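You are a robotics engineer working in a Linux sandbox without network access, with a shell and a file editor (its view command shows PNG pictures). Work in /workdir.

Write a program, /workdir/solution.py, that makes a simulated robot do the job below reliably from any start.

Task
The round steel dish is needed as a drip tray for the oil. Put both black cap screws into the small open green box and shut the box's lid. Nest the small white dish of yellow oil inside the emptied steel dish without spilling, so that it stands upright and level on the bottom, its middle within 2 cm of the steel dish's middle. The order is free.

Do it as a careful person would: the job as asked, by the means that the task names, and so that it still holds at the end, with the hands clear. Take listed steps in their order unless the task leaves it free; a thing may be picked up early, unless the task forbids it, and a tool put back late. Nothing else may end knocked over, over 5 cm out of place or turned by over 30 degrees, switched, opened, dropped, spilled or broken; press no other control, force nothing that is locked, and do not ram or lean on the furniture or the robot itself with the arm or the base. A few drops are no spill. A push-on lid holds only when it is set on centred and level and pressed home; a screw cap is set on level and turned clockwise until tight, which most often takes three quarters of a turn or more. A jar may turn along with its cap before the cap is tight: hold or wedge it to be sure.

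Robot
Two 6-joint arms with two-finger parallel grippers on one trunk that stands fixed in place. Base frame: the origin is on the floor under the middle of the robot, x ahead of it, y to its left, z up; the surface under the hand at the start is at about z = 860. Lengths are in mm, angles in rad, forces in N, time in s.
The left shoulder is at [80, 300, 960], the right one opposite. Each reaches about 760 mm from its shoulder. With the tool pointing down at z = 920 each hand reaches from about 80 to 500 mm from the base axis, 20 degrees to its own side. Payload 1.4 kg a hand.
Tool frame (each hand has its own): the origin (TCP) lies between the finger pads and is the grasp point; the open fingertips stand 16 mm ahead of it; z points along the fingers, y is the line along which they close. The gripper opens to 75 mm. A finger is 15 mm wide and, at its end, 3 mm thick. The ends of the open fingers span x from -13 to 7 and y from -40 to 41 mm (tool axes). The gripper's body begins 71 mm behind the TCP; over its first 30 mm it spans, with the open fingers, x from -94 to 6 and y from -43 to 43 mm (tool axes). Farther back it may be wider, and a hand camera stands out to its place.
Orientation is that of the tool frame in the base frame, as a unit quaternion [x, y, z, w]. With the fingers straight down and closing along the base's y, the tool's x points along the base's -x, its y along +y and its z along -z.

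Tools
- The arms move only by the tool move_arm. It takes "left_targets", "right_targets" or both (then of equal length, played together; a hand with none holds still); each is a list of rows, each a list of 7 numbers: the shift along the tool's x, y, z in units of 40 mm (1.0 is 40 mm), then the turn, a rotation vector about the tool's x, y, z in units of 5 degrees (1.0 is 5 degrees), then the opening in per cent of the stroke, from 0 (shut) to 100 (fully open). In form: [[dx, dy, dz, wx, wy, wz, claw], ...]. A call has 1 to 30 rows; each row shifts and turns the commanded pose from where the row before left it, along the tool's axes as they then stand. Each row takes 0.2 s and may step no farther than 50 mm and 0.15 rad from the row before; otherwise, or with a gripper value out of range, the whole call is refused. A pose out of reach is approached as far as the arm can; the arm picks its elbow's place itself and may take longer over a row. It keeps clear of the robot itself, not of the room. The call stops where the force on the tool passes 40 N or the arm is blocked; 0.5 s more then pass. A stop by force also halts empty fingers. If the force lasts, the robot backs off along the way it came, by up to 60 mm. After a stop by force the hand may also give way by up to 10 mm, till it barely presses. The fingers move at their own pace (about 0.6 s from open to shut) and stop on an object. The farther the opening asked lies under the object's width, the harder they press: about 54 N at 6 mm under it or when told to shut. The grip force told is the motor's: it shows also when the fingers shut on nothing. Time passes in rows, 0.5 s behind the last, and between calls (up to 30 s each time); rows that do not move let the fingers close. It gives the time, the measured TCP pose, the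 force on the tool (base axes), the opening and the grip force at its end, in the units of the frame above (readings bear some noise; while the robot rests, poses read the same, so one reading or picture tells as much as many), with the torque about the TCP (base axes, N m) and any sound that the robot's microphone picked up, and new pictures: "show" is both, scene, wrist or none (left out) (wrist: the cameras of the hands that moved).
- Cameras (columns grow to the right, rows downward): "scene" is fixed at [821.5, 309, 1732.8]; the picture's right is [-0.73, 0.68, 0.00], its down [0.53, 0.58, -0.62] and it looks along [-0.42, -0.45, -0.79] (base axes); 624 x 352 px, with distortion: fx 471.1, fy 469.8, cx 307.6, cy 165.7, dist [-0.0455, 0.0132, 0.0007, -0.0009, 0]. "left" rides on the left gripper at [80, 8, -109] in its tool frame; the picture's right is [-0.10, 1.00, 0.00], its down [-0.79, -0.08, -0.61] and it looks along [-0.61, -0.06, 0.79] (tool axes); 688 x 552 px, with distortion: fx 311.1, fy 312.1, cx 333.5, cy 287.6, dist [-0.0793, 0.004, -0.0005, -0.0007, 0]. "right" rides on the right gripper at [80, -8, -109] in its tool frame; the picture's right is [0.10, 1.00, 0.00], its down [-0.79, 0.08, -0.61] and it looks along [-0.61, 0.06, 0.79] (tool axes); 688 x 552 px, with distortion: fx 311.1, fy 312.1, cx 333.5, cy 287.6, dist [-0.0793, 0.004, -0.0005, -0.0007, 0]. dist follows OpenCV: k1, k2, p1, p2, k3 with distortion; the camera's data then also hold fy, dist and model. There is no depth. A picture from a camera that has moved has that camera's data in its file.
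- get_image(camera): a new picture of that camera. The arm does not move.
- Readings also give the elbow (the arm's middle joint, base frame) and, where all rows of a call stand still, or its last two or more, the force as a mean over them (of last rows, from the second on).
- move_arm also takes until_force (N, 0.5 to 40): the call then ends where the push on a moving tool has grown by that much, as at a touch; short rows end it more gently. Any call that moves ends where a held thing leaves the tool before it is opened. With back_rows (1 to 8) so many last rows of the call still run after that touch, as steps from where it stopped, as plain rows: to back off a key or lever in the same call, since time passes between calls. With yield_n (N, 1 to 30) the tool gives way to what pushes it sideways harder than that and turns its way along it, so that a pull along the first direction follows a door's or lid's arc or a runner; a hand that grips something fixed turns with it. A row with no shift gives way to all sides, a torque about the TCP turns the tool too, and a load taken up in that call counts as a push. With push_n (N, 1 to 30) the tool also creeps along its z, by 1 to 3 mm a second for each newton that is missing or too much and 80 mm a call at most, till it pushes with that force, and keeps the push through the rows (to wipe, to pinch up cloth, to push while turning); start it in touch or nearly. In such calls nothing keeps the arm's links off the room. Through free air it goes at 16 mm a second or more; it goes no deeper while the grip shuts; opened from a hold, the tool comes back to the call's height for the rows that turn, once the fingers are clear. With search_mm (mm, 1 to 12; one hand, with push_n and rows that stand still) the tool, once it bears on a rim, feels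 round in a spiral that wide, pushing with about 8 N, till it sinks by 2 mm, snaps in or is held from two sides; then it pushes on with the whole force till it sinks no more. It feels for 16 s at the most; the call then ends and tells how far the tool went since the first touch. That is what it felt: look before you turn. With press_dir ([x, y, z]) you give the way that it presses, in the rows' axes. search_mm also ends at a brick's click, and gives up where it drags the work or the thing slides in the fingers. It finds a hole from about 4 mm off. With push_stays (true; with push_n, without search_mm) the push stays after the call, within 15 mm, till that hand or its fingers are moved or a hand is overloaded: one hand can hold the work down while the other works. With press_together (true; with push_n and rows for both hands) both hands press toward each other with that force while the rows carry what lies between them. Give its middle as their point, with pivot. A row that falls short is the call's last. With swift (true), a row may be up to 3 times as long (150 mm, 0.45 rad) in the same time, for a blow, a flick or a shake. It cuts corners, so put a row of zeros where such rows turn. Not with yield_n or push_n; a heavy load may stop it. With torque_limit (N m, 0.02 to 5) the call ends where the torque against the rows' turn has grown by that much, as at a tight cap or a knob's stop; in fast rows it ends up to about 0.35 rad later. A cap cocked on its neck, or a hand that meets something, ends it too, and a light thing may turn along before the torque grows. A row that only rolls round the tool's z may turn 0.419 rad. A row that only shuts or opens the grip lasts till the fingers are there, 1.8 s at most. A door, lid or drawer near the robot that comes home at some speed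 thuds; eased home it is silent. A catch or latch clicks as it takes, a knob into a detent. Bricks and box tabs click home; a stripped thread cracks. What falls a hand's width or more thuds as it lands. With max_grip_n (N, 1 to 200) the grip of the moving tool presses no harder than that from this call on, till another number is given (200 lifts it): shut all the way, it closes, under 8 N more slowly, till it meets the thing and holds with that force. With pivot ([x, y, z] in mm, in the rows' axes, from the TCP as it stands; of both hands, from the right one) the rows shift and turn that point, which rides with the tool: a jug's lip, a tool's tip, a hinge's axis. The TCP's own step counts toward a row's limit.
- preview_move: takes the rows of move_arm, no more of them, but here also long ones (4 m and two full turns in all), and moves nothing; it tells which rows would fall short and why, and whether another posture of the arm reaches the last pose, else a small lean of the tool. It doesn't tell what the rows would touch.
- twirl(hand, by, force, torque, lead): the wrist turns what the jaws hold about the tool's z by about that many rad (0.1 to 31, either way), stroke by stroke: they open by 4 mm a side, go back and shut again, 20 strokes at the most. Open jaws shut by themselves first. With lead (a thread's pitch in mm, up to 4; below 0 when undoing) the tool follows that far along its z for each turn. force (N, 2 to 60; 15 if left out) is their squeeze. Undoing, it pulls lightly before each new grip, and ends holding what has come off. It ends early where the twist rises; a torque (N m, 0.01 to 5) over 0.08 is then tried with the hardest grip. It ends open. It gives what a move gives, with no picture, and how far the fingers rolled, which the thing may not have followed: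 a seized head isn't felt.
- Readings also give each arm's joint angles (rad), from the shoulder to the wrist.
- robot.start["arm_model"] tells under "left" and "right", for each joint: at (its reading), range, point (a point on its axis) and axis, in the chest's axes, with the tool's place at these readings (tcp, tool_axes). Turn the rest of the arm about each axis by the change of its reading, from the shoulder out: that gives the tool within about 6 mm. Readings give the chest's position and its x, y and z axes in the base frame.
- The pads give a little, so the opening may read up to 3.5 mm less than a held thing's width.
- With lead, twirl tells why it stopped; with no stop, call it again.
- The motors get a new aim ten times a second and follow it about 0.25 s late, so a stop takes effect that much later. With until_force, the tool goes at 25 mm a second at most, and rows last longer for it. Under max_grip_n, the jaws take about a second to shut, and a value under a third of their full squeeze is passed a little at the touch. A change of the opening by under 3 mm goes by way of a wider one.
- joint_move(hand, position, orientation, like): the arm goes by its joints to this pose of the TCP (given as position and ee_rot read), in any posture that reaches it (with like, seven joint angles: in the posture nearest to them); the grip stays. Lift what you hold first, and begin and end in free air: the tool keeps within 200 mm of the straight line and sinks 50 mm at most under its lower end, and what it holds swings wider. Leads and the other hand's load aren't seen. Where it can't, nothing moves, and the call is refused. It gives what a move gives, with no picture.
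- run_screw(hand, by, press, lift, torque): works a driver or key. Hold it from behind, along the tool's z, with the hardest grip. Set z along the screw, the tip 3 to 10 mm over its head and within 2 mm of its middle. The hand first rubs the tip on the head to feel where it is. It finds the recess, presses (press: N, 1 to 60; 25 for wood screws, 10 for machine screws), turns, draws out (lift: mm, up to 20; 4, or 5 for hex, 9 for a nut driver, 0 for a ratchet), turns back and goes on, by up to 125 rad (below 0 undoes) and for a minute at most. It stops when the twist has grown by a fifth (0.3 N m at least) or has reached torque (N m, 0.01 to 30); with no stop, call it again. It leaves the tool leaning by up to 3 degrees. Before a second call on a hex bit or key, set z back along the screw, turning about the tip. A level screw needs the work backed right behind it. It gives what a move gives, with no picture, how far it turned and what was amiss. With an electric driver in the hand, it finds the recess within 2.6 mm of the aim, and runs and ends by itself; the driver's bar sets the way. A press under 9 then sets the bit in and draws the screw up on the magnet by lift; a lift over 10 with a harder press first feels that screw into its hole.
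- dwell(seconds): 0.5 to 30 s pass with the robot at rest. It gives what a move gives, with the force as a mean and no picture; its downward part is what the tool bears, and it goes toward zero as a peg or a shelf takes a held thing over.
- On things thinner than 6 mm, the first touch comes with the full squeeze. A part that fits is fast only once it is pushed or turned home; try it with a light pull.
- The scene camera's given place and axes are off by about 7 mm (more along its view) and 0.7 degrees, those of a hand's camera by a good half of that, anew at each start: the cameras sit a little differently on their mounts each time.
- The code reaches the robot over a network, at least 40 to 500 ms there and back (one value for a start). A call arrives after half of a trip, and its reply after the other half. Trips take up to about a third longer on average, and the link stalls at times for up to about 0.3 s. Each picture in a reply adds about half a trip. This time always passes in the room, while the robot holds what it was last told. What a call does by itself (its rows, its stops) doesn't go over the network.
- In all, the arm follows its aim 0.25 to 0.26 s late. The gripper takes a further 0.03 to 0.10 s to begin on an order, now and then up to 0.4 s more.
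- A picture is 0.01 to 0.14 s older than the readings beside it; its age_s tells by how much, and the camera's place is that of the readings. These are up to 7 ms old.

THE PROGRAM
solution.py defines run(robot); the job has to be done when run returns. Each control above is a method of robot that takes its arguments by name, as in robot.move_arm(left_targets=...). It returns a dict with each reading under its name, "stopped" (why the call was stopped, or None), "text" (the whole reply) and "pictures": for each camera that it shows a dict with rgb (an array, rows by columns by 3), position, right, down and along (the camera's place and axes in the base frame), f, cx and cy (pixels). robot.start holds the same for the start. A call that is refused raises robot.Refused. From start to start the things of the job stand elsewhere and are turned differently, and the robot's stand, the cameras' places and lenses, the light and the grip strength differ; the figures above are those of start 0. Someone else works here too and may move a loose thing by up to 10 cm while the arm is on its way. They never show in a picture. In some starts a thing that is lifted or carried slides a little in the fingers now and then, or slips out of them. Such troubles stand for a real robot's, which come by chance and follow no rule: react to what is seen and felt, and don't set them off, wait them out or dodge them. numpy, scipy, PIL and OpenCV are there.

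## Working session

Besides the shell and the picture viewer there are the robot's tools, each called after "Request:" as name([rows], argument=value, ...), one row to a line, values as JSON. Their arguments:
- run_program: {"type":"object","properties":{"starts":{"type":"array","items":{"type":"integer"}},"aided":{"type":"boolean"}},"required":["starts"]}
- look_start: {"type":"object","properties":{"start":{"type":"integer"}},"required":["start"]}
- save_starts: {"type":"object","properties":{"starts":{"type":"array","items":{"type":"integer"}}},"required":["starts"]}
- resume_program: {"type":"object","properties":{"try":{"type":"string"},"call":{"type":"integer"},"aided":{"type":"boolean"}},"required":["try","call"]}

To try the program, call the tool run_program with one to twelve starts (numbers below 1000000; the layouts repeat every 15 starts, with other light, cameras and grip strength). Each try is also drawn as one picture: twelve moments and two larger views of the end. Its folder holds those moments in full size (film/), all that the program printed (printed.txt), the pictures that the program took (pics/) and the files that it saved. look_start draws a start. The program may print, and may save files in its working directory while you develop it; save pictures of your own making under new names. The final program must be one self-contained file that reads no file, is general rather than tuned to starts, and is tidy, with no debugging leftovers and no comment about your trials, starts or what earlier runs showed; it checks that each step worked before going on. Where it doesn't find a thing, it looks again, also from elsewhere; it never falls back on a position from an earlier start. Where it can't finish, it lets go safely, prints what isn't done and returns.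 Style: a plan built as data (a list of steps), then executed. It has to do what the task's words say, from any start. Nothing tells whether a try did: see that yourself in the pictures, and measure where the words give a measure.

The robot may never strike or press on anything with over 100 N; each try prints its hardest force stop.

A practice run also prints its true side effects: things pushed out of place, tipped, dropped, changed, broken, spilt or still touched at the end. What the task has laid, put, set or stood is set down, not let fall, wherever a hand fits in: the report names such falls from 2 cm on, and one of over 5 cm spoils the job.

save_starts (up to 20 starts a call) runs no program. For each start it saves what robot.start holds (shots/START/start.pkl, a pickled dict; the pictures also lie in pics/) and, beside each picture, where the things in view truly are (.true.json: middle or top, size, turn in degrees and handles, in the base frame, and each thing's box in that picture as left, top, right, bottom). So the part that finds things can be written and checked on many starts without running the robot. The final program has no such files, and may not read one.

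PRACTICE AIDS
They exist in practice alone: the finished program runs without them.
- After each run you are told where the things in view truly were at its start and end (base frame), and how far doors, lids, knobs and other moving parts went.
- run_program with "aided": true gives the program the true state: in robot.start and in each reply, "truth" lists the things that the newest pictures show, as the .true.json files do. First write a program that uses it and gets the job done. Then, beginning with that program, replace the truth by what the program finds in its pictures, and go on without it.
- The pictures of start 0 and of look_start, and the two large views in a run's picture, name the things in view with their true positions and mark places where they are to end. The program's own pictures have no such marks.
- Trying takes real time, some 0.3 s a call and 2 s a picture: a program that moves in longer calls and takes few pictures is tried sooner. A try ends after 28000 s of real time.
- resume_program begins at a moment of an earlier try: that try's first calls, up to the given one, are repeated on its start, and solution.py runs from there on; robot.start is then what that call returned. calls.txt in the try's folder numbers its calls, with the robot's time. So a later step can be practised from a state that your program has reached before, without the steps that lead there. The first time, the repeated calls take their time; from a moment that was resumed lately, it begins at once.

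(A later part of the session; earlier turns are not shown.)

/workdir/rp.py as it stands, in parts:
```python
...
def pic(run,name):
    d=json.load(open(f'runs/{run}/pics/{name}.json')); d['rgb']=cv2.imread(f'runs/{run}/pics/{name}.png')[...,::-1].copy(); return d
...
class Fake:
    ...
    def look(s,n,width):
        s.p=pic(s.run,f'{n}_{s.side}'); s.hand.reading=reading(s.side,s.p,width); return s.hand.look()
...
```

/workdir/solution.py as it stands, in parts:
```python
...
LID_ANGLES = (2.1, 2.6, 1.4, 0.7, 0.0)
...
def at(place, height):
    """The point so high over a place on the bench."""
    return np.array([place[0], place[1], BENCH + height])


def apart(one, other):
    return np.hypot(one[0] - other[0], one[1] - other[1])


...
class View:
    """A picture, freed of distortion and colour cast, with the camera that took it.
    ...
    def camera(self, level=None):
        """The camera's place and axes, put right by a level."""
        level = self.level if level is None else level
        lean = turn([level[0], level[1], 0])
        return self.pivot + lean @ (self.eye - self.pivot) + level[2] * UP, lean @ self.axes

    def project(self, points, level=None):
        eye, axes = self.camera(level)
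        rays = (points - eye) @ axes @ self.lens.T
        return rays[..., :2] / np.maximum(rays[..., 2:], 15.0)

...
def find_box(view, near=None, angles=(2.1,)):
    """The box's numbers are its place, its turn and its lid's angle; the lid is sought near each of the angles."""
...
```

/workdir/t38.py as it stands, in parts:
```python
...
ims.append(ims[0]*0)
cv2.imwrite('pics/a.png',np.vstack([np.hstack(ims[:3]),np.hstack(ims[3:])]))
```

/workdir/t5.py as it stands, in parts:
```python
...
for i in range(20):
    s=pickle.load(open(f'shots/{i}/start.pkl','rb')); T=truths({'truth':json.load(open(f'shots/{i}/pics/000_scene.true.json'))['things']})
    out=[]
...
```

Request:
run_program(starts=[312,313,314,315,316,317,318,319,320,321,322,323])

```text
start 312: the program ran to its end; ended at 237 s after 92 calls; force stops 0; side effects: none; picture: runs/039_start312/film.png
truly, at the start (base frame, mm): cap screw middle [630.0, 75.0, 890.0], turned -90.0 degrees; cap screw box top [504.0, -171.0, 862.0], turned 150.0 degrees; cap screw middle [630.0, 25.0, 890.0], turned -90.0 degrees; cap screw box lid middle [526.0, -134.0, 941.0], turned to 120.0 degrees (shut 0.0, open 150.0); dish of linseed oil middle [652.0, 258.0, 875.0], turned -41.0 degrees; parts dish top [630.0, 50.0, 874.0], turned -90.0 degrees; cap screw box middle [504.0, -171.0, 887.0], turned 150.0 degrees; steel parts dish middle [630.0, 50.0, 881.0], turned -90.0 degrees; lock washer box lid middle [803.0, 299.0, 903.0], turned to -0.0 degrees (shut 0.0, open 150.0); lock washer box middle [805.0, 299.0, 881.0], turned -100.0 degrees; button middle [806.0, -300.0, 884.0], slid to -0.0 (shut 0.0, open 2.0); wood moisture meter middle [825.0, -300.0, 872.0], turned -90.0 degrees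; parts scale tare button middle [789.0, -515.0, 879.0], slid to -0.0 (shut 0.0, open 2.0)
truly, at the end (base frame, mm): cap screw box top [504.0, -171.0, 862.0], turned 150.0 degrees; cap screw box lid middle [503.0, -173.0, 915.0], turned to -0.0 degrees (shut 0.0, open 150.0); dish of linseed oil middle [636.0, 50.0, 889.0], turned -35.0 degrees; parts dish top [630.0, 50.0, 874.0], turned -90.0 degrees; cap screw box middle [504.0, -171.0, 887.0], turned 150.0 degrees; steel parts dish middle [630.0, 50.0, 881.0], turned -90.0 degrees; lock washer box lid middle [803.0, 299.0, 903.0], turned to -0.0 degrees (shut 0.0, open 150.0); button middle [806.0, -300.0, 884.0], slid to -0.0 (shut 0.0, open 2.0); lock washer box middle [805.0, 299.0, 881.0], turned -100.0 degrees
truly, parts that move: cap screw box lid turns from 0 (shut) to 150 (open) degrees: 120 at the start, -0 to 120 on the way, -0 at the end; lock washer box lid turns from 0 (shut) to 150 (open) degrees: -0 at the start, -0 to -0 on the way, -0 at the end; button slides from 0 (shut) to 2 (open) mm: -0 at the start, -0 to -0 on the way, -0 at the end; parts scale tare button slides from 0 (shut) to 2 (open) mm: -0 at the start, -0 to -0 on the way, -0 at the end; taper plug box lid turns from 0 (shut) to 150 (open) degrees: -0 at the start, -0 to -0 on the way, -0 at the end; clamp arm turns from 0 (shut) to 90 (open) degrees: -0 at the start, -0 to -0 on the way, -0 at the end; clamp lever turns from 0 (shut) to 40 (open) degrees: -0 at the start, -0 to -0 on the way, -0 at the end
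All steps are done.

start 313: the program ran to its end; ended at 209 s after 86 calls; force stops 0; side effects: none; picture: runs/039_start313/film.png
truly, at the start (base frame, mm): cap screw middle [580.0, -25.0, 890.0], turned -90.0 degrees; cap screw box top [618.0, -303.0, 862.0], turned 167.0 degrees; cap screw middle [580.0, -75.0, 890.0], turned -90.0 degrees; cap screw box lid middle [628.0, -261.0, 941.0], turned to 120.0 degrees (shut 0.0, open 150.0); dish of linseed oil middle [621.0, 248.0, 875.0], turned 50.0 degrees; parts dish top [580.0, -50.0, 874.0], turned -90.0 degrees; cap screw box middle [618.0, -303.0, 887.0], turned 167.0 degrees; steel parts dish middle [580.0, -50.0, 881.0], turned -90.0 degrees; lock washer box lid middle [753.0, 199.0, 903.0], turned to -0.0 degrees (shut 0.0, open 150.0); lock washer box middle [755.0, 199.0, 881.0], turned -100.0 degrees; wood moisture meter middle [775.0, -400.0, 872.0], turned -90.0 degrees; taper plug box middle [793.0, 94.0, 887.0], turned -91.0 degrees; taper plug box lid middle [795.0, 94.0, 914.0], turned to -0.0 degrees (shut 0.0, open 150.0)
truly, at the end (base frame, mm): cap screw box top [617.0, -305.0, 862.0], turned 170.0 degrees; cap screw box lid middle [617.0, -308.0, 915.0], turned to -0.0 degrees (shut 0.0, open 150.0); dish of linseed oil middle [582.0, -52.0, 889.0], turned 51.0 degrees; parts dish top [580.0, -50.0, 874.0], turned -90.0 degrees; cap screw box middle [617.0, -305.0, 887.0], turned 170.0 degrees; steel parts dish middle [580.0, -50.0, 881.0], turned -90.0 degrees; lock washer box lid middle [753.0, 199.0, 903.0], turned to -0.0 degrees (shut 0.0, open 150.0); button middle [756.0, -400.0, 884.0], slid to -0.0 (shut 0.0, open 2.0); lock washer box middle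 [755.0, 199.0, 881.0], turned -100.0 degrees; wood moisture meter middle [775.0, -400.0, 872.0], turned -90.0 degrees
truly, parts that move: cap screw box lid turns from 0 (shut) to 150 (open) degrees: 120 at the start, -0 to 120.2 on the way, -0 at the end; lock washer box lid turns from 0 (shut) to 150 (open) degrees: -0 at the start, -0 to -0 on the way, -0 at the end; taper plug box lid turns from 0 (shut) to 150 (open) degrees: -0 at the start, -0 to -0 on the way, -0 at the end; clamp arm turns from 0 (shut) to 90 (open) degrees: -0 at the start, -0 to -0 on the way, -0 at the end; clamp lever turns from 0 (shut) to 40 (open) degrees: -0 at the start, -0 to -0 on the way, -0 at the end; button slides from 0 (shut) to 2 (open) mm: -0 at the start, -0 to -0 on the way, -0 at the end; parts scale tare button slides from 0 (shut) to 2 (open) mm: -0 at the start, -0 to -0 on the way, -0 at the end
All steps are done.

start 314: the program ran to its end; ended at 228 s after 81 calls; force stops 0; side effects: none; picture: runs/039_start314/film.png
truly, at the start (base frame, mm): cap screw middle [480.0, -25.0, 890.0], turned -90.0 degrees; cap screw middle [480.0, -75.0, 890.0], turned -90.0 degrees; cap screw box lid middle [536.0, -302.0, 941.0], turned to 120.0 degrees (shut 0.0, open 150.0); dish of linseed oil middle [492.0, 157.0, 875.0], turned 116.0 degrees; parts dish top [480.0, -50.0, 874.0], turned -90.0 degrees; cap screw box middle [578.0, -291.0, 887.0], turned -76.0 degrees; steel parts dish middle [480.0, -50.0, 881.0], turned -90.0 degrees; lock washer box lid middle [653.0, 199.0, 903.0], turned to -0.0 degrees (shut 0.0, open 150.0); lock washer box middle [655.0, 199.0, 881.0], turned -100.0 degrees; button middle [656.0, -400.0, 884.0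], slid to -0.0 (shut 0.0, open 2.0); wood moisture meter middle [675.0, -400.0, 872.0], turned -90.0 degrees; taper plug box middle [693.0, 94.0, 887.0], turned -91.0 degrees; taper plug box lid middle [695.0, 94.0, 914.0], turned to -0.0 degrees (shut 0.0, open 150.0); screw bag middle [801.0, 317.0, 871.0], turned -90.0 degrees; parts scale tare button middle [639.0, -615.0, 879.0], slid to -0.0 (shut 0.0, open 2.0); parts scale middle [725.0, -560.0, 869.0], turned -90.0 degrees
truly, at the end (base frame, mm): cap screw box top [579.0, -293.0, 862.0], turned -76.0 degrees; cap screw box lid middle [581.0, -292.0, 915.0], turned to -0.0 degrees (shut 0.0, open 150.0); dish of linseed oil middle [483.0, -52.0, 889.0], turned 116.0 degrees; parts dish top [480.0, -50.0, 874.0], turned -90.0 degrees; cap screw box middle [579.0, -293.0, 887.0], turned -76.0 degrees; steel parts dish middle [480.0, -50.0, 881.0], turned -90.0 degrees; lock washer box lid middle [653.0, 199.0, 903.0], turned to -0.0 degrees (shut 0.0, open 150.0); button middle [656.0, -400.0, 884.0], slid to -0.0 (shut 0.0, open 2.0); lock washer box middle [655.0, 199.0, 881.0], turned -100.0 degrees; wood moisture meter middle [675.0, -400.0, 872.0], turned -90.0 degrees; taper plug box lid middle [695.0, 94.0, 914.0], turned to -0.0 degrees (shut 0.0, open 150.0); taper plug box middle [693.0, 94.0, 887.0], turned -91.0 degrees; screw bag middle [801.0, 317.0, 871.0], turned -90.0 degrees; parts scale tare button middle [639.0, -615.0, 879.0], slid to -0.0 (shut 0.0, open 2.0); rusty cup brush middle [804.0, 198.0, 898.0], turned 160.0 degrees; parts scale middle [725.0, -560.0, 869.0], turned -90.0 degrees
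truly, parts that move: cap screw box lid turns from 0 (shut) to 150 (open) degrees: 120 at the start, -0 to 120.2 on the way, -0 at the end; lock washer box lid turns from 0 (shut) to 150 (open) degrees: -0 at the start, -0 to -0 on the way, -0 at the end; button slides from 0 (shut) to 2 (open) mm: -0 at the start, -0 to -0 on the way, -0 at the end; taper plug box lid turns from 0 (shut) to 150 (open) degrees: -0 at the start, -0 to -0 on the way, -0 at the end; parts scale tare button slides from 0 (shut) to 2 (open) mm: -0 at the start, -0 to -0 on the way, -0 at the end; clamp arm turns from 0 (shut) to 90 (open) degrees: -0 at the start, -0 to -0 on the way, -0 at the end; clamp lever turns from 0 (shut) to 40 (open) degrees: -0 at the start, -0 to -0 on the way, -0 at the end
All steps are done.

start 315: the program ran to its end; ended at 199 s after 81 calls; force stops 0; side effects: none; picture: runs/039_start315/film.png
truly, at the start (base frame, mm): cap screw middle [530.0, 25.0, 890.0], turned -90.0 degrees; cap screw box top [562.0, -306.0, 862.0], turned -41.0 degrees; cap screw middle [530.0, -25.0, 890.0], turned -90.0 degrees; cap screw box lid middle [534.0, -339.0, 941.0], turned to 120.0 degrees (shut 0.0, open 150.0); dish of linseed oil middle [500.0, 144.0, 875.0], turned -85.0 degrees; parts dish top [530.0, 0.0, 874.0], turned -90.0 degrees; cap screw box middle [562.0, -306.0, 887.0], turned -41.0 degrees; button middle [706.0, -350.0, 884.0], slid to -0.0 (shut 0.0, open 2.0); lock washer box lid middle [703.0, 249.0, 903.0], turned to -0.0 degrees (shut 0.0, open 150.0); lock washer box middle [705.0, 249.0, 881.0], turned -100.0 degrees; wood moisture meter middle [725.0, -350.0, 872.0], turned -90.0 degrees; steel parts dish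 middle [530.0, 0.0, 881.0], turned -90.0 degrees; taper plug box middle [743.0, 144.0, 887.0], turned -91.0 degrees; taper plug box lid middle [745.0, 144.0, 914.0], turned to -0.0 degrees (shut 0.0, open 150.0); parts scale tare button middle [689.0, -565.0, 879.0], slid to -0.0 (shut 0.0, open 2.0); parts scale middle [775.0, -510.0, 869.0], turned -90.0 degrees
truly, at the end (base frame, mm): cap screw box top [563.0, -306.0, 862.0], turned -37.0 degrees; cap screw box lid middle [565.0, -304.0, 915.0], turned to -0.0 degrees (shut 0.0, open 150.0); dish of linseed oil middle [534.0, 0.0, 889.0], turned -75.0 degrees; parts dish top [530.0, 0.0, 874.0], turned -90.0 degrees; cap screw box middle [563.0, -306.0, 887.0], turned -37.0 degrees; lock washer box lid middle [703.0, 249.0, 903.0], turned to -0.0 degrees (shut 0.0, open 150.0); lock washer box middle [705.0, 249.0, 881.0], turned -100.0 degrees; button middle [706.0, -350.0, 884.0], slid to -0.0 (shut 0.0, open 2.0); steel parts dish middle [530.0, 0.0, 881.0], turned -90.0 degrees; wood moisture meter middle [725.0, -350.0, 872.0], turned -90.0 degrees; taper plug box lid middle [745.0, 144.0, 914.0], turned to -0.0 degrees (shut 0.0, open 150.0); taper plug box middle [743.0, 144.0, 887.0], turned -91.0 degrees; parts scale tare button middle [689.0, -565.0, 879.0], slid to -0.0 (shut 0.0, open 2.0)
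truly, parts that move: cap screw box lid turns from 0 (shut) to 150 (open) degrees: 120 at the start, -0 to 120.1 on the way, -0 at the end; button slides from 0 (shut) to 2 (open) mm: -0 at the start, -0 to -0 on the way, -0 at the end; lock washer box lid turns from 0 (shut) to 150 (open) degrees: -0 at the start, -0 to -0 on the way, -0 at the end; taper plug box lid turns from 0 (shut) to 150 (open) degrees: -0 at the start, -0 to -0 on the way, -0 at the end; parts scale tare button slides from 0 (shut) to 2 (open) mm: -0 at the start, -0 to -0 on the way, -0 at the end; clamp arm turns from 0 (shut) to 90 (open) degrees: -0 at the start, -0 to -0 on the way, -0 at the end; clamp lever turns from 0 (shut) to 40 (open) degrees: -0 at the start, -0 to -0 on the way, -0 at the end
All steps are done.

start 316: the program ran to its end; ended at 227 s after 92 calls; force stops 0; side effects: none; picture: runs/039_start316/film.png
truly, at the start (base frame, mm): cap screw middle [580.0, -25.0, 890.0], turned -90.0 degrees; cap screw box top [520.0, -284.0, 862.0], turned -124.0 degrees; cap screw middle [580.0, -75.0, 890.0], turned -90.0 degrees; cap screw box lid middle [484.0, -260.0, 941.0], turned to 120.0 degrees (shut 0.0, open 150.0); dish of linseed oil middle [543.0, 115.0, 875.0], turned 62.0 degrees; parts dish top [580.0, -50.0, 874.0], turned -90.0 degrees; cap screw box middle [520.0, -284.0, 887.0], turned -124.0 degrees; steel parts dish middle [580.0, -50.0, 881.0], turned -90.0 degrees; lock washer box lid middle [753.0, 199.0, 903.0], turned to -0.0 degrees (shut 0.0, open 150.0); lock washer box middle [755.0, 199.0, 881.0], turned -100.0 degrees; taper plug box middle [793.0, 94.0, 887.0], turned -91.0 degrees; taper plug box lid middle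 [795.0, 94.0, 914.0], turned to -0.0 degrees (shut 0.0, open 150.0)
truly, at the end (base frame, mm): cap screw box top [523.0, -280.0, 862.0], turned -123.0 degrees; cap screw box lid middle [525.0, -281.0, 915.0], turned to -0.0 degrees (shut 0.0, open 150.0); dish of linseed oil middle [585.0, -51.0, 889.0], turned 67.0 degrees; parts dish top [580.0, -50.0, 874.0], turned -90.0 degrees; cap screw box middle [523.0, -280.0, 887.0], turned -123.0 degrees; steel parts dish middle [580.0, -50.0, 881.0], turned -90.0 degrees; lock washer box lid middle [753.0, 199.0, 903.0], turned to -0.0 degrees (shut 0.0, open 150.0); lock washer box middle [755.0, 199.0, 881.0], turned -100.0 degrees; button middle [756.0, -400.0, 884.0], slid to -0.0 (shut 0.0, open 2.0); wood moisture meter middle [775.0, -400.0, 872.0], turned -90.0 degrees
truly, parts that move: cap screw box lid turns from 0 (shut) to 150 (open) degrees: 120 at the start, -0 to 120 on the way, -0 at the end; lock washer box lid turns from 0 (shut) to 150 (open) degrees: -0 at the start, -0 to -0 on the way, -0 at the end; taper plug box lid turns from 0 (shut) to 150 (open) degrees: -0 at the start, -0 to -0 on the way, -0 at the end; button slides from 0 (shut) to 2 (open) mm: -0 at the start, -0 to -0 on the way, -0 at the end; clamp arm turns from 0 (shut) to 90 (open) degrees: -0 at the start, -0 to -0 on the way, -0 at the end; clamp lever turns from 0 (shut) to 40 (open) degrees: -0 at the start, -0 to -0 on the way, -0 at the end; parts scale tare button slides from 0 (shut) to 2 (open) mm: -0 at the start, -0 to -0 on the way, -0 at the end
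All steps are done.

start 317: the program ran to its end; ended at 191 s after 91 calls; force stops 0; side effects: none; picture: runs/039_start317/film.png
truly, at the start (base frame, mm): cap screw middle [580.0, -25.0, 890.0], turned -90.0 degrees; cap screw box top [624.0, -350.0, 862.0], turned 46.0 degrees; cap screw middle [580.0, -75.0, 890.0], turned -90.0 degrees; cap screw box lid middle [655.0, -380.0, 941.0], turned to 120.0 degrees (shut 0.0, open 150.0); dish of linseed oil middle [541.0, 118.0, 875.0], turned -74.0 degrees; parts dish top [580.0, -50.0, 874.0], turned -90.0 degrees; cap screw box middle [624.0, -350.0, 887.0], turned 46.0 degrees; steel parts dish middle [580.0, -50.0, 881.0], turned -90.0 degrees; lock washer box lid middle [753.0, 199.0, 903.0], turned to -0.0 degrees (shut 0.0, open 150.0); lock washer box middle [755.0, 199.0, 881.0], turned -100.0 degrees; button middle [756.0, -400.0, 884.0], slid to -0.0 (shut 0.0, open 2.0); wood moisture meter middle [775.0, -400.0, 872.0], turned -90.0 degrees; taper plug box middle [793.0, 94.0, 887.0], turned -91.0 degrees; taper plug box lid middle [795.0, 94.0, 914.0], turned to -0.0 degrees (shut 0.0, open 150.0)
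truly, at the end (base frame, mm): cap screw box top [628.0, -355.0, 862.0], turned 47.0 degrees; cap screw box lid middle [626.0, -354.0, 915.0], turned to -0.0 degrees (shut 0.0, open 150.0); dish of linseed oil middle [584.0, -53.0, 889.0], turned -72.0 degrees; parts dish top [580.0, -50.0, 874.0], turned -90.0 degrees; cap screw box middle [628.0, -355.0, 887.0], turned 47.0 degrees; steel parts dish middle [580.0, -50.0, 881.0], turned -90.0 degrees; lock washer box lid middle [753.0, 199.0, 903.0], turned to -0.0 degrees (shut 0.0, open 150.0); button middle [756.0, -400.0, 884.0], slid to -0.0 (shut 0.0, open 2.0); lock washer box middle [755.0, 199.0, 881.0], turned -100.0 degrees; wood moisture meter middle [775.0, -400.0, 872.0], turned -90.0 degrees
truly, parts that move: cap screw box lid turns from 0 (shut) to 150 (open) degrees: 120 at the start, -0 to 120 on the way, -0 at the end; lock washer box lid turns from 0 (shut) to 150 (open) degrees: -0 at the start, -0 to -0 on the way, -0 at the end; button slides from 0 (shut) to 2 (open) mm: -0 at the start, -0 to -0 on the way, -0 at the end; taper plug box lid turns from 0 (shut) to 150 (open) degrees: -0 at the start, -0 to -0 on the way, -0 at the end; clamp arm turns from 0 (shut) to 90 (open) degrees: -0 at the start, -0 to -0 on the way, -0 at the end; clamp lever turns from 0 (shut) to 40 (open) degrees: -0 at the start, -0 to -0 on the way, -0 at the end; parts scale tare button slides from 0 (shut) to 2 (open) mm: -0 at the start, -0 to -0 on the way, -0 at the end
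All steps are done.

start 318: the program ran to its end; ended at 235 s after 87 calls; force stops 0; side effects: none; picture: runs/039_start318/film.png
truly, at the start (base frame, mm): cap screw middle [530.0, -25.0, 890.0], turned -90.0 degrees; cap screw box top [556.0, -238.0, 862.0], turned 83.0 degrees; cap screw middle [530.0, -75.0, 890.0], turned -90.0 degrees; cap screw box lid middle [599.0, -243.0, 941.0], turned to 120.0 degrees (shut 0.0, open 150.0); dish of linseed oil middle [435.0, 261.0, 875.0], turned 46.0 degrees; parts dish top [530.0, -50.0, 874.0], turned -90.0 degrees; cap screw box middle [556.0, -238.0, 887.0], turned 83.0 degrees; steel parts dish middle [530.0, -50.0, 881.0], turned -90.0 degrees; button middle [706.0, -400.0, 884.0], slid to -0.0 (shut 0.0, open 2.0); wood moisture meter middle [725.0, -400.0, 872.0], turned -90.0 degrees; lock washer box lid middle [703.0, 199.0, 903.0], turned to -0.0 degrees (shut 0.0, open 150.0); lock washer box middle [705.0, 199.0, 881.0], turned -100.0 degrees; parts scale tare button middle [689.0, -615.0, 879.0], slid to -0.0 (shut 0.0, open 2.0)
truly, at the end (base frame, mm): cap screw box top [556.0, -239.0, 862.0], turned 84.0 degrees; cap screw box lid middle [554.0, -239.0, 915.0], turned to -0.0 degrees (shut 0.0, open 150.0); dish of linseed oil middle [531.0, -50.0, 889.0], turned 50.0 degrees; parts dish top [530.0, -50.0, 874.0], turned -90.0 degrees; cap screw box middle [556.0, -239.0, 887.0], turned 84.0 degrees; steel parts dish middle [530.0, -50.0, 881.0], turned -90.0 degrees; lock washer box lid middle [703.0, 199.0, 903.0], turned to -0.0 degrees (shut 0.0, open 150.0); button middle [706.0, -400.0, 884.0], slid to -0.0 (shut 0.0, open 2.0); lock washer box middle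 [705.0, 199.0, 881.0], turned -100.0 degrees; wood moisture meter middle [725.0, -400.0, 872.0], turned -90.0 degrees; taper plug box lid middle [745.0, 94.0, 914.0], turned to -0.0 degrees (shut 0.0, open 150.0); taper plug box middle [743.0, 94.0, 887.0], turned -91.0 degrees
truly, parts that move: cap screw box lid turns from 0 (shut) to 150 (open) degrees: 120 at the start, -0 to 120 on the way, -0 at the end; button slides from 0 (shut) to 2 (open) mm: -0 at the start, -0 to -0 on the way, -0 at the end; lock washer box lid turns from 0 (shut) to 150 (open) degrees: -0 at the start, -0 to -0 on the way, -0 at the end; parts scale tare button slides from 0 (shut) to 2 (open) mm: -0 at the start, -0 to -0 on the way, -0 at the end; taper plug box lid turns from 0 (shut) to 150 (open) degrees: -0 at the start, -0 to -0 on the way, -0 at the end; clamp arm turns from 0 (shut) to 90 (open) degrees: -0 at the start, -0 to -0 on the way, -0 at the end; clamp lever turns from 0 (shut) to 40 (open) degrees: -0 at the start, -0 to -0 on the way, -0 at the end
All steps are done.

start 319: the program ran to its end; ended at 240 s after 100 calls; force stops 0; side effects: none; picture: runs/039_start319/film.png
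truly, at the start (base frame, mm): cap screw middle [580.0, 25.0, 890.0], turned -90.0 degrees; cap screw box top [684.0, -193.0, 862.0], turned 113.0 degrees; cap screw middle [580.0, -25.0, 890.0], turned -90.0 degrees; cap screw box lid middle [724.0, -176.0, 941.0], turned to 120.0 degrees (shut 0.0, open 150.0); dish of linseed oil middle [485.0, 163.0, 875.0], turned 97.0 degrees; parts dish top [580.0, 0.0, 874.0], turned -90.0 degrees; cap screw box middle [684.0, -193.0, 887.0], turned 113.0 degrees; steel parts dish middle [580.0, 0.0, 881.0], turned -90.0 degrees; lock washer box lid middle [753.0, 249.0, 903.0], turned to -0.0 degrees (shut 0.0, open 150.0); lock washer box middle [755.0, 249.0, 881.0], turned -100.0 degrees; wood moisture meter middle [775.0, -350.0, 872.0], turned -90.0 degrees; taper plug box middle [793.0, 144.0, 887.0], turned -91.0 degrees; taper plug box lid middle [795.0, 144.0, 914.0], turned to -0.0 degrees (shut 0.0, open 150.0); parts scale tare button middle [739.0, -565.0, 879.0], slid to -0.0 (shut 0.0, open 2.0)
truly, at the end (base frame, mm): cap screw box top [682.0, -194.0, 862.0], turned 113.0 degrees; cap screw box lid middle [680.0, -195.0, 915.0], turned to -0.0 degrees (shut 0.0, open 150.0); dish of linseed oil middle [585.0, -2.0, 889.0], turned 101.0 degrees; parts dish top [580.0, 0.0, 874.0], turned -90.0 degrees; cap screw box middle [682.0, -194.0, 887.0], turned 113.0 degrees; steel parts dish middle [580.0, 0.0, 881.0], turned -90.0 degrees; lock washer box lid middle [753.0, 249.0, 903.0], turned to -0.0 degrees (shut 0.0, open 150.0); lock washer box middle [755.0, 249.0, 881.0], turned -100.0 degrees; wood moisture meter middle [775.0, -350.0, 872.0], turned -90.0 degrees; taper plug box lid middle [795.0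, 144.0, 914.0], turned to -0.0 degrees (shut 0.0, open 150.0); taper plug box middle [793.0, 144.0, 887.0], turned -91.0 degrees
truly, parts that move: cap screw box lid turns from 0 (shut) to 150 (open) degrees: 120 at the start, -0 to 120 on the way, -0 at the end; lock washer box lid turns from 0 (shut) to 150 (open) degrees: -0 at the start, -0 to -0 on the way, -0 at the end; taper plug box lid turns from 0 (shut) to 150 (open) degrees: -0 at the start, -0 to -0 on the way, -0 at the end; parts scale tare button slides from 0 (shut) to 2 (open) mm: -0 at the start, -0 to -0 on the way, -0 at the end; clamp arm turns from 0 (shut) to 90 (open) degrees: -0 at the start, -0 to -0 on the way, -0 at the end; clamp lever turns from 0 (shut) to 40 (open) degrees: -0 at the start, -0 to -0 on the way, -0 at the end; button slides from 0 (shut) to 2 (open) mm: -0 at the start, -0 to -0 on the way, -0 at the end
All steps are done.

start 320: the program ran to its end; ended at 193 s after 84 calls; force stops 0; side effects: none; picture: runs/039_start320/film.png
truly, at the start (base frame, mm): cap screw middle [580.0, -25.0, 890.0], turned -90.0 degrees; cap screw box top [542.0, -290.0, 862.0], turned -167.0 degrees; cap screw middle [580.0, -75.0, 890.0], turned -90.0 degrees; cap screw box lid middle [532.0, -248.0, 941.0], turned to 120.0 degrees (shut 0.0, open 150.0); dish of linseed oil middle [625.0, 128.0, 875.0], turned 30.0 degrees; parts dish top [580.0, -50.0, 874.0], turned -90.0 degrees; cap screw box middle [542.0, -290.0, 887.0], turned -167.0 degrees; steel parts dish middle [580.0, -50.0, 881.0], turned -90.0 degrees; lock washer box lid middle [753.0, 199.0, 903.0], turned to -0.0 degrees (shut 0.0, open 150.0); button middle [756.0, -400.0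, 884.0], slid to -0.0 (shut 0.0, open 2.0); lock washer box middle [755.0, 199.0, 881.0], turned -100.0 degrees; wood moisture meter middle [775.0, -400.0, 872.0], turned -90.0 degrees; taper plug box middle [793.0, 94.0, 887.0], turned -91.0 degrees; taper plug box lid middle [795.0, 94.0, 914.0], turned to -0.0 degrees (shut 0.0, open 150.0)
truly, at the end (base frame, mm): cap screw box top [542.0, -290.0, 862.0], turned -167.0 degrees; cap screw box lid middle [543.0, -292.0, 915.0], turned to -0.0 degrees (shut 0.0, open 150.0); dish of linseed oil middle [582.0, -54.0, 889.0], turned 34.0 degrees; parts dish top [580.0, -50.0, 874.0], turned -90.0 degrees; cap screw box middle [542.0, -290.0, 887.0], turned -167.0 degrees; steel parts dish middle [580.0, -50.0, 881.0], turned -90.0 degrees; lock washer box lid middle [753.0, 199.0, 903.0], turned to -0.0 degrees (shut 0.0, open 150.0); button middle [756.0, -400.0, 884.0], slid to -0.0 (shut 0.0, open 2.0); lock washer box middle [755.0, 199.0, 881.0], turned -100.0 degrees; wood moisture meter middle [775.0, -400.0, 872.0], turned -90.0 degrees
truly, parts that move: cap screw box lid turns from 0 (shut) to 150 (open) degrees: 120 at the start, -0 to 121 on the way, -0 at the end; lock washer box lid turns from 0 (shut) to 150 (open) degrees: -0 at the start, -0 to -0 on the way, -0 at the end; button slides from 0 (shut) to 2 (open) mm: -0 at the start, -0 to -0 on the way, -0 at the end; taper plug box lid turns from 0 (shut) to 150 (open) degrees: -0 at the start, -0 to -0 on the way, -0 at the end; clamp arm turns from 0 (shut) to 90 (open) degrees: -0 at the start, -0 to -0 on the way, -0 at the end; clamp lever turns from 0 (shut) to 40 (open) degrees: -0 at the start, -0 to -0 on the way, -0 at the end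; parts scale tare button slides from 0 (shut) to 2 (open) mm: -0 at the start, -0 to -0 on the way, -0 at the end
All steps are done.

start 321: the program ran to its end; ended at 219 s after 91 calls; force stops 0; side effects: none; picture: runs/039_start321/film.png
truly, at the start (base frame, mm): cap screw middle [530.0, -75.0, 890.0], turned -90.0 degrees; cap screw box top [682.0, -243.0, 862.0], turned -179.0 degrees; cap screw middle [530.0, -125.0, 890.0], turned -90.0 degrees; cap screw box lid middle [681.0, -200.0, 941.0], turned to 120.0 degrees (shut 0.0, open 150.0); dish of linseed oil middle [511.0, 176.0, 875.0], turned 117.0 degrees; parts dish top [530.0, -100.0, 874.0], turned -90.0 degrees; steel parts dish middle [530.0, -100.0, 881.0], turned -90.0 degrees; cap screw box middle [682.0, -243.0, 887.0], turned -179.0 degrees; lock washer box lid middle [703.0, 149.0, 903.0], turned to -0.0 degrees (shut 0.0, open 150.0); lock washer box middle [705.0, 149.0, 881.0], turned -100.0 degrees; button middle [706.0, -450.0, 884.0], slid to -0.0 (shut 0.0, open 2.0); wood moisture meter middle [725.0, -450.0, 872.0], turned -90.0 degrees; screw bag middle [851.0, 267.0, 871.0], turned -90.0 degrees; taper plug box middle [743.0, 44.0, 887.0], turned -91.0 degrees; taper plug box lid middle [745.0, 44.0, 914.0], turned to -0.0 degrees (shut 0.0, open 150.0)
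truly, at the end (base frame, mm): cap screw box top [680.0, -241.0, 862.0], turned 176.0 degrees; cap screw box lid middle [680.0, -243.0, 915.0], turned to -0.0 degrees (shut 0.0, open 150.0); dish of linseed oil middle [531.0, -100.0, 889.0], turned 119.0 degrees; parts dish top [530.0, -100.0, 874.0], turned -90.0 degrees; steel parts dish middle [530.0, -100.0, 881.0], turned -90.0 degrees; cap screw box middle [680.0, -241.0, 887.0], turned 176.0 degrees; lock washer box lid middle [703.0, 149.0, 903.0], turned to -0.0 degrees (shut 0.0, open 150.0); button middle [706.0, -450.0, 884.0], slid to -0.0 (shut 0.0, open 2.0); lock washer box middle [705.0, 149.0, 881.0], turned -100.0 degrees; wood moisture meter middle [725.0, -450.0, 872.0], turned -90.0 degrees; taper plug box lid middle [745.0, 44.0, 914.0], turned to -0.0 degrees (shut 0.0, open 150.0)
truly, parts that move: cap screw box lid turns from 0 (shut) to 150 (open) degrees: 120 at the start, -0 to 132.4 on the way, -0 at the end; lock washer box lid turns from 0 (shut) to 150 (open) degrees: -0 at the start, -0 to -0 on the way, -0 at the end; button slides from 0 (shut) to 2 (open) mm: -0 at the start, -0 to -0 on the way, -0 at the end; taper plug box lid turns from 0 (shut) to 150 (open) degrees: -0 at the start, -0 to -0 on the way, -0 at the end; clamp arm turns from 0 (shut) to 90 (open) degrees: -0 at the start, -0 to -0 on the way, -0 at the end; clamp lever turns from 0 (shut) to 40 (open) degrees: -0 at the start, -0 to -0 on the way, -0 at the end
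All steps are done.

start 322: the program ran to its end; ended at 193 s after 85 calls; force stops 0; side effects: none; picture: runs/039_start322/film.png
truly, at the start (base frame, mm): cap screw middle [530.0, -75.0, 890.0], turned -90.0 degrees; cap screw middle [530.0, -125.0, 890.0], turned -90.0 degrees; cap screw box lid middle [532.0, -368.0, 941.0], turned to 120.0 degrees (shut 0.0, open 150.0); dish of linseed oil middle [560.0, 122.0, 875.0], turned -106.0 degrees; parts dish top [530.0, -100.0, 874.0], turned -90.0 degrees; cap screw box middle [509.0, -405.0, 887.0], turned 148.0 degrees; steel parts dish middle [530.0, -100.0, 881.0], turned -90.0 degrees; lock washer box lid middle [703.0, 149.0, 903.0], turned to -0.0 degrees (shut 0.0, open 150.0); lock washer box middle [705.0, 149.0, 881.0], turned -100.0 degrees; button middle [706.0, -450.0, 884.0], slid to -0.0 (shut 0.0, open 2.0); wood moisture meter middle [725.0, -450.0, 872.0], turned -90.0 degrees; screw bag middle [851.0, 267.0, 871.0], turned -90.0 degrees; taper plug box middle [743.0, 44.0, 887.0], turned -91.0 degrees; taper plug box lid middle [745.0, 44.0, 914.0], turned to -0.0 degrees (shut 0.0, open 150.0)
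truly, at the end (base frame, mm): cap screw box top [508.0, -407.0, 862.0], turned 147.0 degrees; cap screw box lid middle [507.0, -409.0, 915.0], turned to -0.0 degrees (shut 0.0, open 150.0); dish of linseed oil middle [533.0, -100.0, 889.0], turned -101.0 degrees; parts dish top [530.0, -100.0, 874.0], turned -90.0 degrees; cap screw box middle [508.0, -407.0, 887.0], turned 147.0 degrees; steel parts dish middle [530.0, -100.0, 881.0], turned -90.0 degrees; lock washer box lid middle [703.0, 149.0, 903.0], turned to -0.0 degrees (shut 0.0, open 150.0); button middle [706.0, -450.0, 884.0], slid to -0.0 (shut 0.0, open 2.0); lock washer box middle [705.0, 149.0, 881.0], turned -100.0 degrees; wood moisture meter middle [725.0, -450.0, 872.0], turned -90.0 degrees; taper plug box lid middle [745.0, 44.0, 914.0], turned to -0.0 degrees (shut 0.0, open 150.0)
truly, parts that move: cap screw box lid turns from 0 (shut) to 150 (open) degrees: 120 at the start, -0 to 120 on the way, -0 at the end; lock washer box lid turns from 0 (shut) to 150 (open) degrees: -0 at the start, -0 to -0 on the way, -0 at the end; button slides from 0 (shut) to 2 (open) mm: -0 at the start, -0 to -0 on the way, -0 at the end; taper plug box lid turns from 0 (shut) to 150 (open) degrees: -0 at the start, -0 to -0 on the way, -0 at the end; clamp arm turns from 0 (shut) to 90 (open) degrees: -0 at the start, -0 to -0 on the way, -0 at the end; clamp lever turns from 0 (shut) to 40 (open) degrees: -0 at the start, -0 to -0 on the way, -0 at the end; parts scale tare button slides from 0 (shut) to 2 (open) mm: -0 at the start, -0 to -0 on the way, -0 at the end
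All steps are done.

start 323: the program ran to its end; ended at 210 s after 83 calls; force stops 0; side effects: none; picture: runs/039_start323/film.png
truly, at the start (base frame, mm): cap screw middle [580.0, -25.0, 890.0], turned -90.0 degrees; cap screw box top [610.0, -268.0, 862.0], turned -27.0 degrees; cap screw middle [580.0, -75.0, 890.0], turned -90.0 degrees; cap screw box lid middle [591.0, -307.0, 941.0], turned to 120.0 degrees (shut 0.0, open 150.0); dish of linseed oil middle [457.0, 117.0, 875.0], turned 173.0 degrees; parts dish top [580.0, -50.0, 874.0], turned -90.0 degrees; cap screw box middle [610.0, -268.0, 887.0], turned -27.0 degrees; steel parts dish middle [580.0, -50.0, 881.0], turned -90.0 degrees; lock washer box lid middle [753.0, 199.0, 903.0], turned to -0.0 degrees (shut 0.0, open 150.0); button middle [756.0, -400.0, 884.0], slid to -0.0 (shut 0.0, open 2.0); lock washer box middle [755.0, 199.0, 881.0], turned -100.0 degrees; wood moisture meter middle [775.0, -400.0, 872.0], turned -90.0 degrees; taper plug box middle [793.0, 94.0, 887.0], turned -91.0 degrees
truly, at the end (base frame, mm): cap screw box top [612.0, -269.0, 862.0], turned -26.0 degrees; cap screw box lid middle [613.0, -267.0, 915.0], turned to -0.0 degrees (shut 0.0, open 150.0); dish of linseed oil middle [582.0, -49.0, 889.0], turned 174.0 degrees; parts dish top [580.0, -50.0, 874.0], turned -90.0 degrees; cap screw box middle [612.0, -269.0, 887.0], turned -26.0 degrees; steel parts dish middle [580.0, -50.0, 881.0], turned -90.0 degrees; lock washer box lid middle [753.0, 199.0, 903.0], turned to -0.0 degrees (shut 0.0, open 150.0); button middle [756.0, -400.0, 884.0], slid to -0.0 (shut 0.0, open 2.0); lock washer box middle [755.0, 199.0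, 881.0], turned -100.0 degrees; wood moisture meter middle [775.0, -400.0, 872.0], turned -90.0 degrees
truly, parts that move: cap screw box lid turns from 0 (shut) to 150 (open) degrees: 120 at the start, -0 to 120 on the way, -0 at the end; lock washer box lid turns from 0 (shut) to 150 (open) degrees: -0 at the start, -0 to -0 on the way, -0 at the end; button slides from 0 (shut) to 2 (open) mm: -0 at the start, -0 to -0 on the way, -0 at the end; taper plug box lid turns from 0 (shut) to 150 (open) degrees: -0 at the start, -0 to -0 on the way, -0 at the end; clamp arm turns from 0 (shut) to 90 (open) degrees: -0 at the start, -0 to -0 on the way, -0 at the end; clamp lever turns from 0 (shut) to 40 (open) degrees: -0 at the start, -0 to -0 on the way, -0 at the end; parts scale tare button slides from 0 (shut) to 2 (open) mm: -0 at the start, -0 to -0 on the way, -0 at the end
All steps are done.
```

```bash
cd /workdir && cmp solution.py final_v4.py && cmp solution.py runs/039_start323/solution.py && cat > t44.py <<'P'
from rp import *
import re,os
tiles=[];ends=[]
for s in range(312,324):
    run=f'039_start{s}'; F=Fake(run,'right')
    ns=sorted(os.path.basename(f)[:3] for f in glob.glob(f'runs/{run}/pics/*_right.png'))[1:]
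    # last right-hand picture in which the box is still wide open
    sc=View(pic(run,'000_scene')); b=find_box(sc,None,LID_ANGLES) or find_box(View(pic(run,sorted(os.path.basename(f)[:-4] for f in glob.glob(f'runs/{run}/pics/*_scene.png'))[1])),None,LID_ANGLES)
    best=None
    for n in ns[::-1]:
        v=F.look(n,20.); f=find_box(v,b.state[3:],LID_ANGLES)
        if f and f.state[6]>1.8:
            e=v.camera(f.state)[0]; el=(e[2]-914)/apart(e,f.state[3:])
            if best is None or el>best[0]: best=(el,n,v,f)
            if len([1 for m in ns if m>n])>=6: break
            k=globals().setdefault('K',{}); k[s]=k.get(s,0)+1
            if k[s]>=3: break
    el,n,v,f=best; u=v.project(at(f.state[3:],50),f.state); h=int(110*311/np.linalg.norm(v.eye-at(f.state[3:],50)))
    im=np.clip(np.maximum(v.rgb[...,::-1],0)**0.5*255,0,255).astype(np.uint8)
    t=cv2.resize(cv2.getRectSubPix(im,(h,h),tuple(map(float,u))),(230,230))[::-1,::-1].copy(); cv2.putText(t,f'{s} {n}',(3,14),0,.5,(0,0,255),1,cv2.LINE_AA); tiles.append(t)
    e=cv2.resize(cv2.imread(sorted(glob.glob(f'runs/{run}/film/*.png'))[-1]),(460,260),interpolation=cv2.INTER_AREA); cv2.putText(e,str(s),(3,14),0,.5,(0,0,255),1,cv2.LINE_AA); ends.append(e)
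cv2.imwrite('pics/a.png',np.vstack([np.hstack(tiles[i:i+6]) for i in (0,6)]))
cv2.imwrite('pics/b.png',np.vstack([np.hstack(ends[i:i+3]) for i in range(0,12,3)]))
P
python t44.py; cat runs/039_*/printed.txt | sort | uniq -c
```

```text
     12 All steps are done.
```

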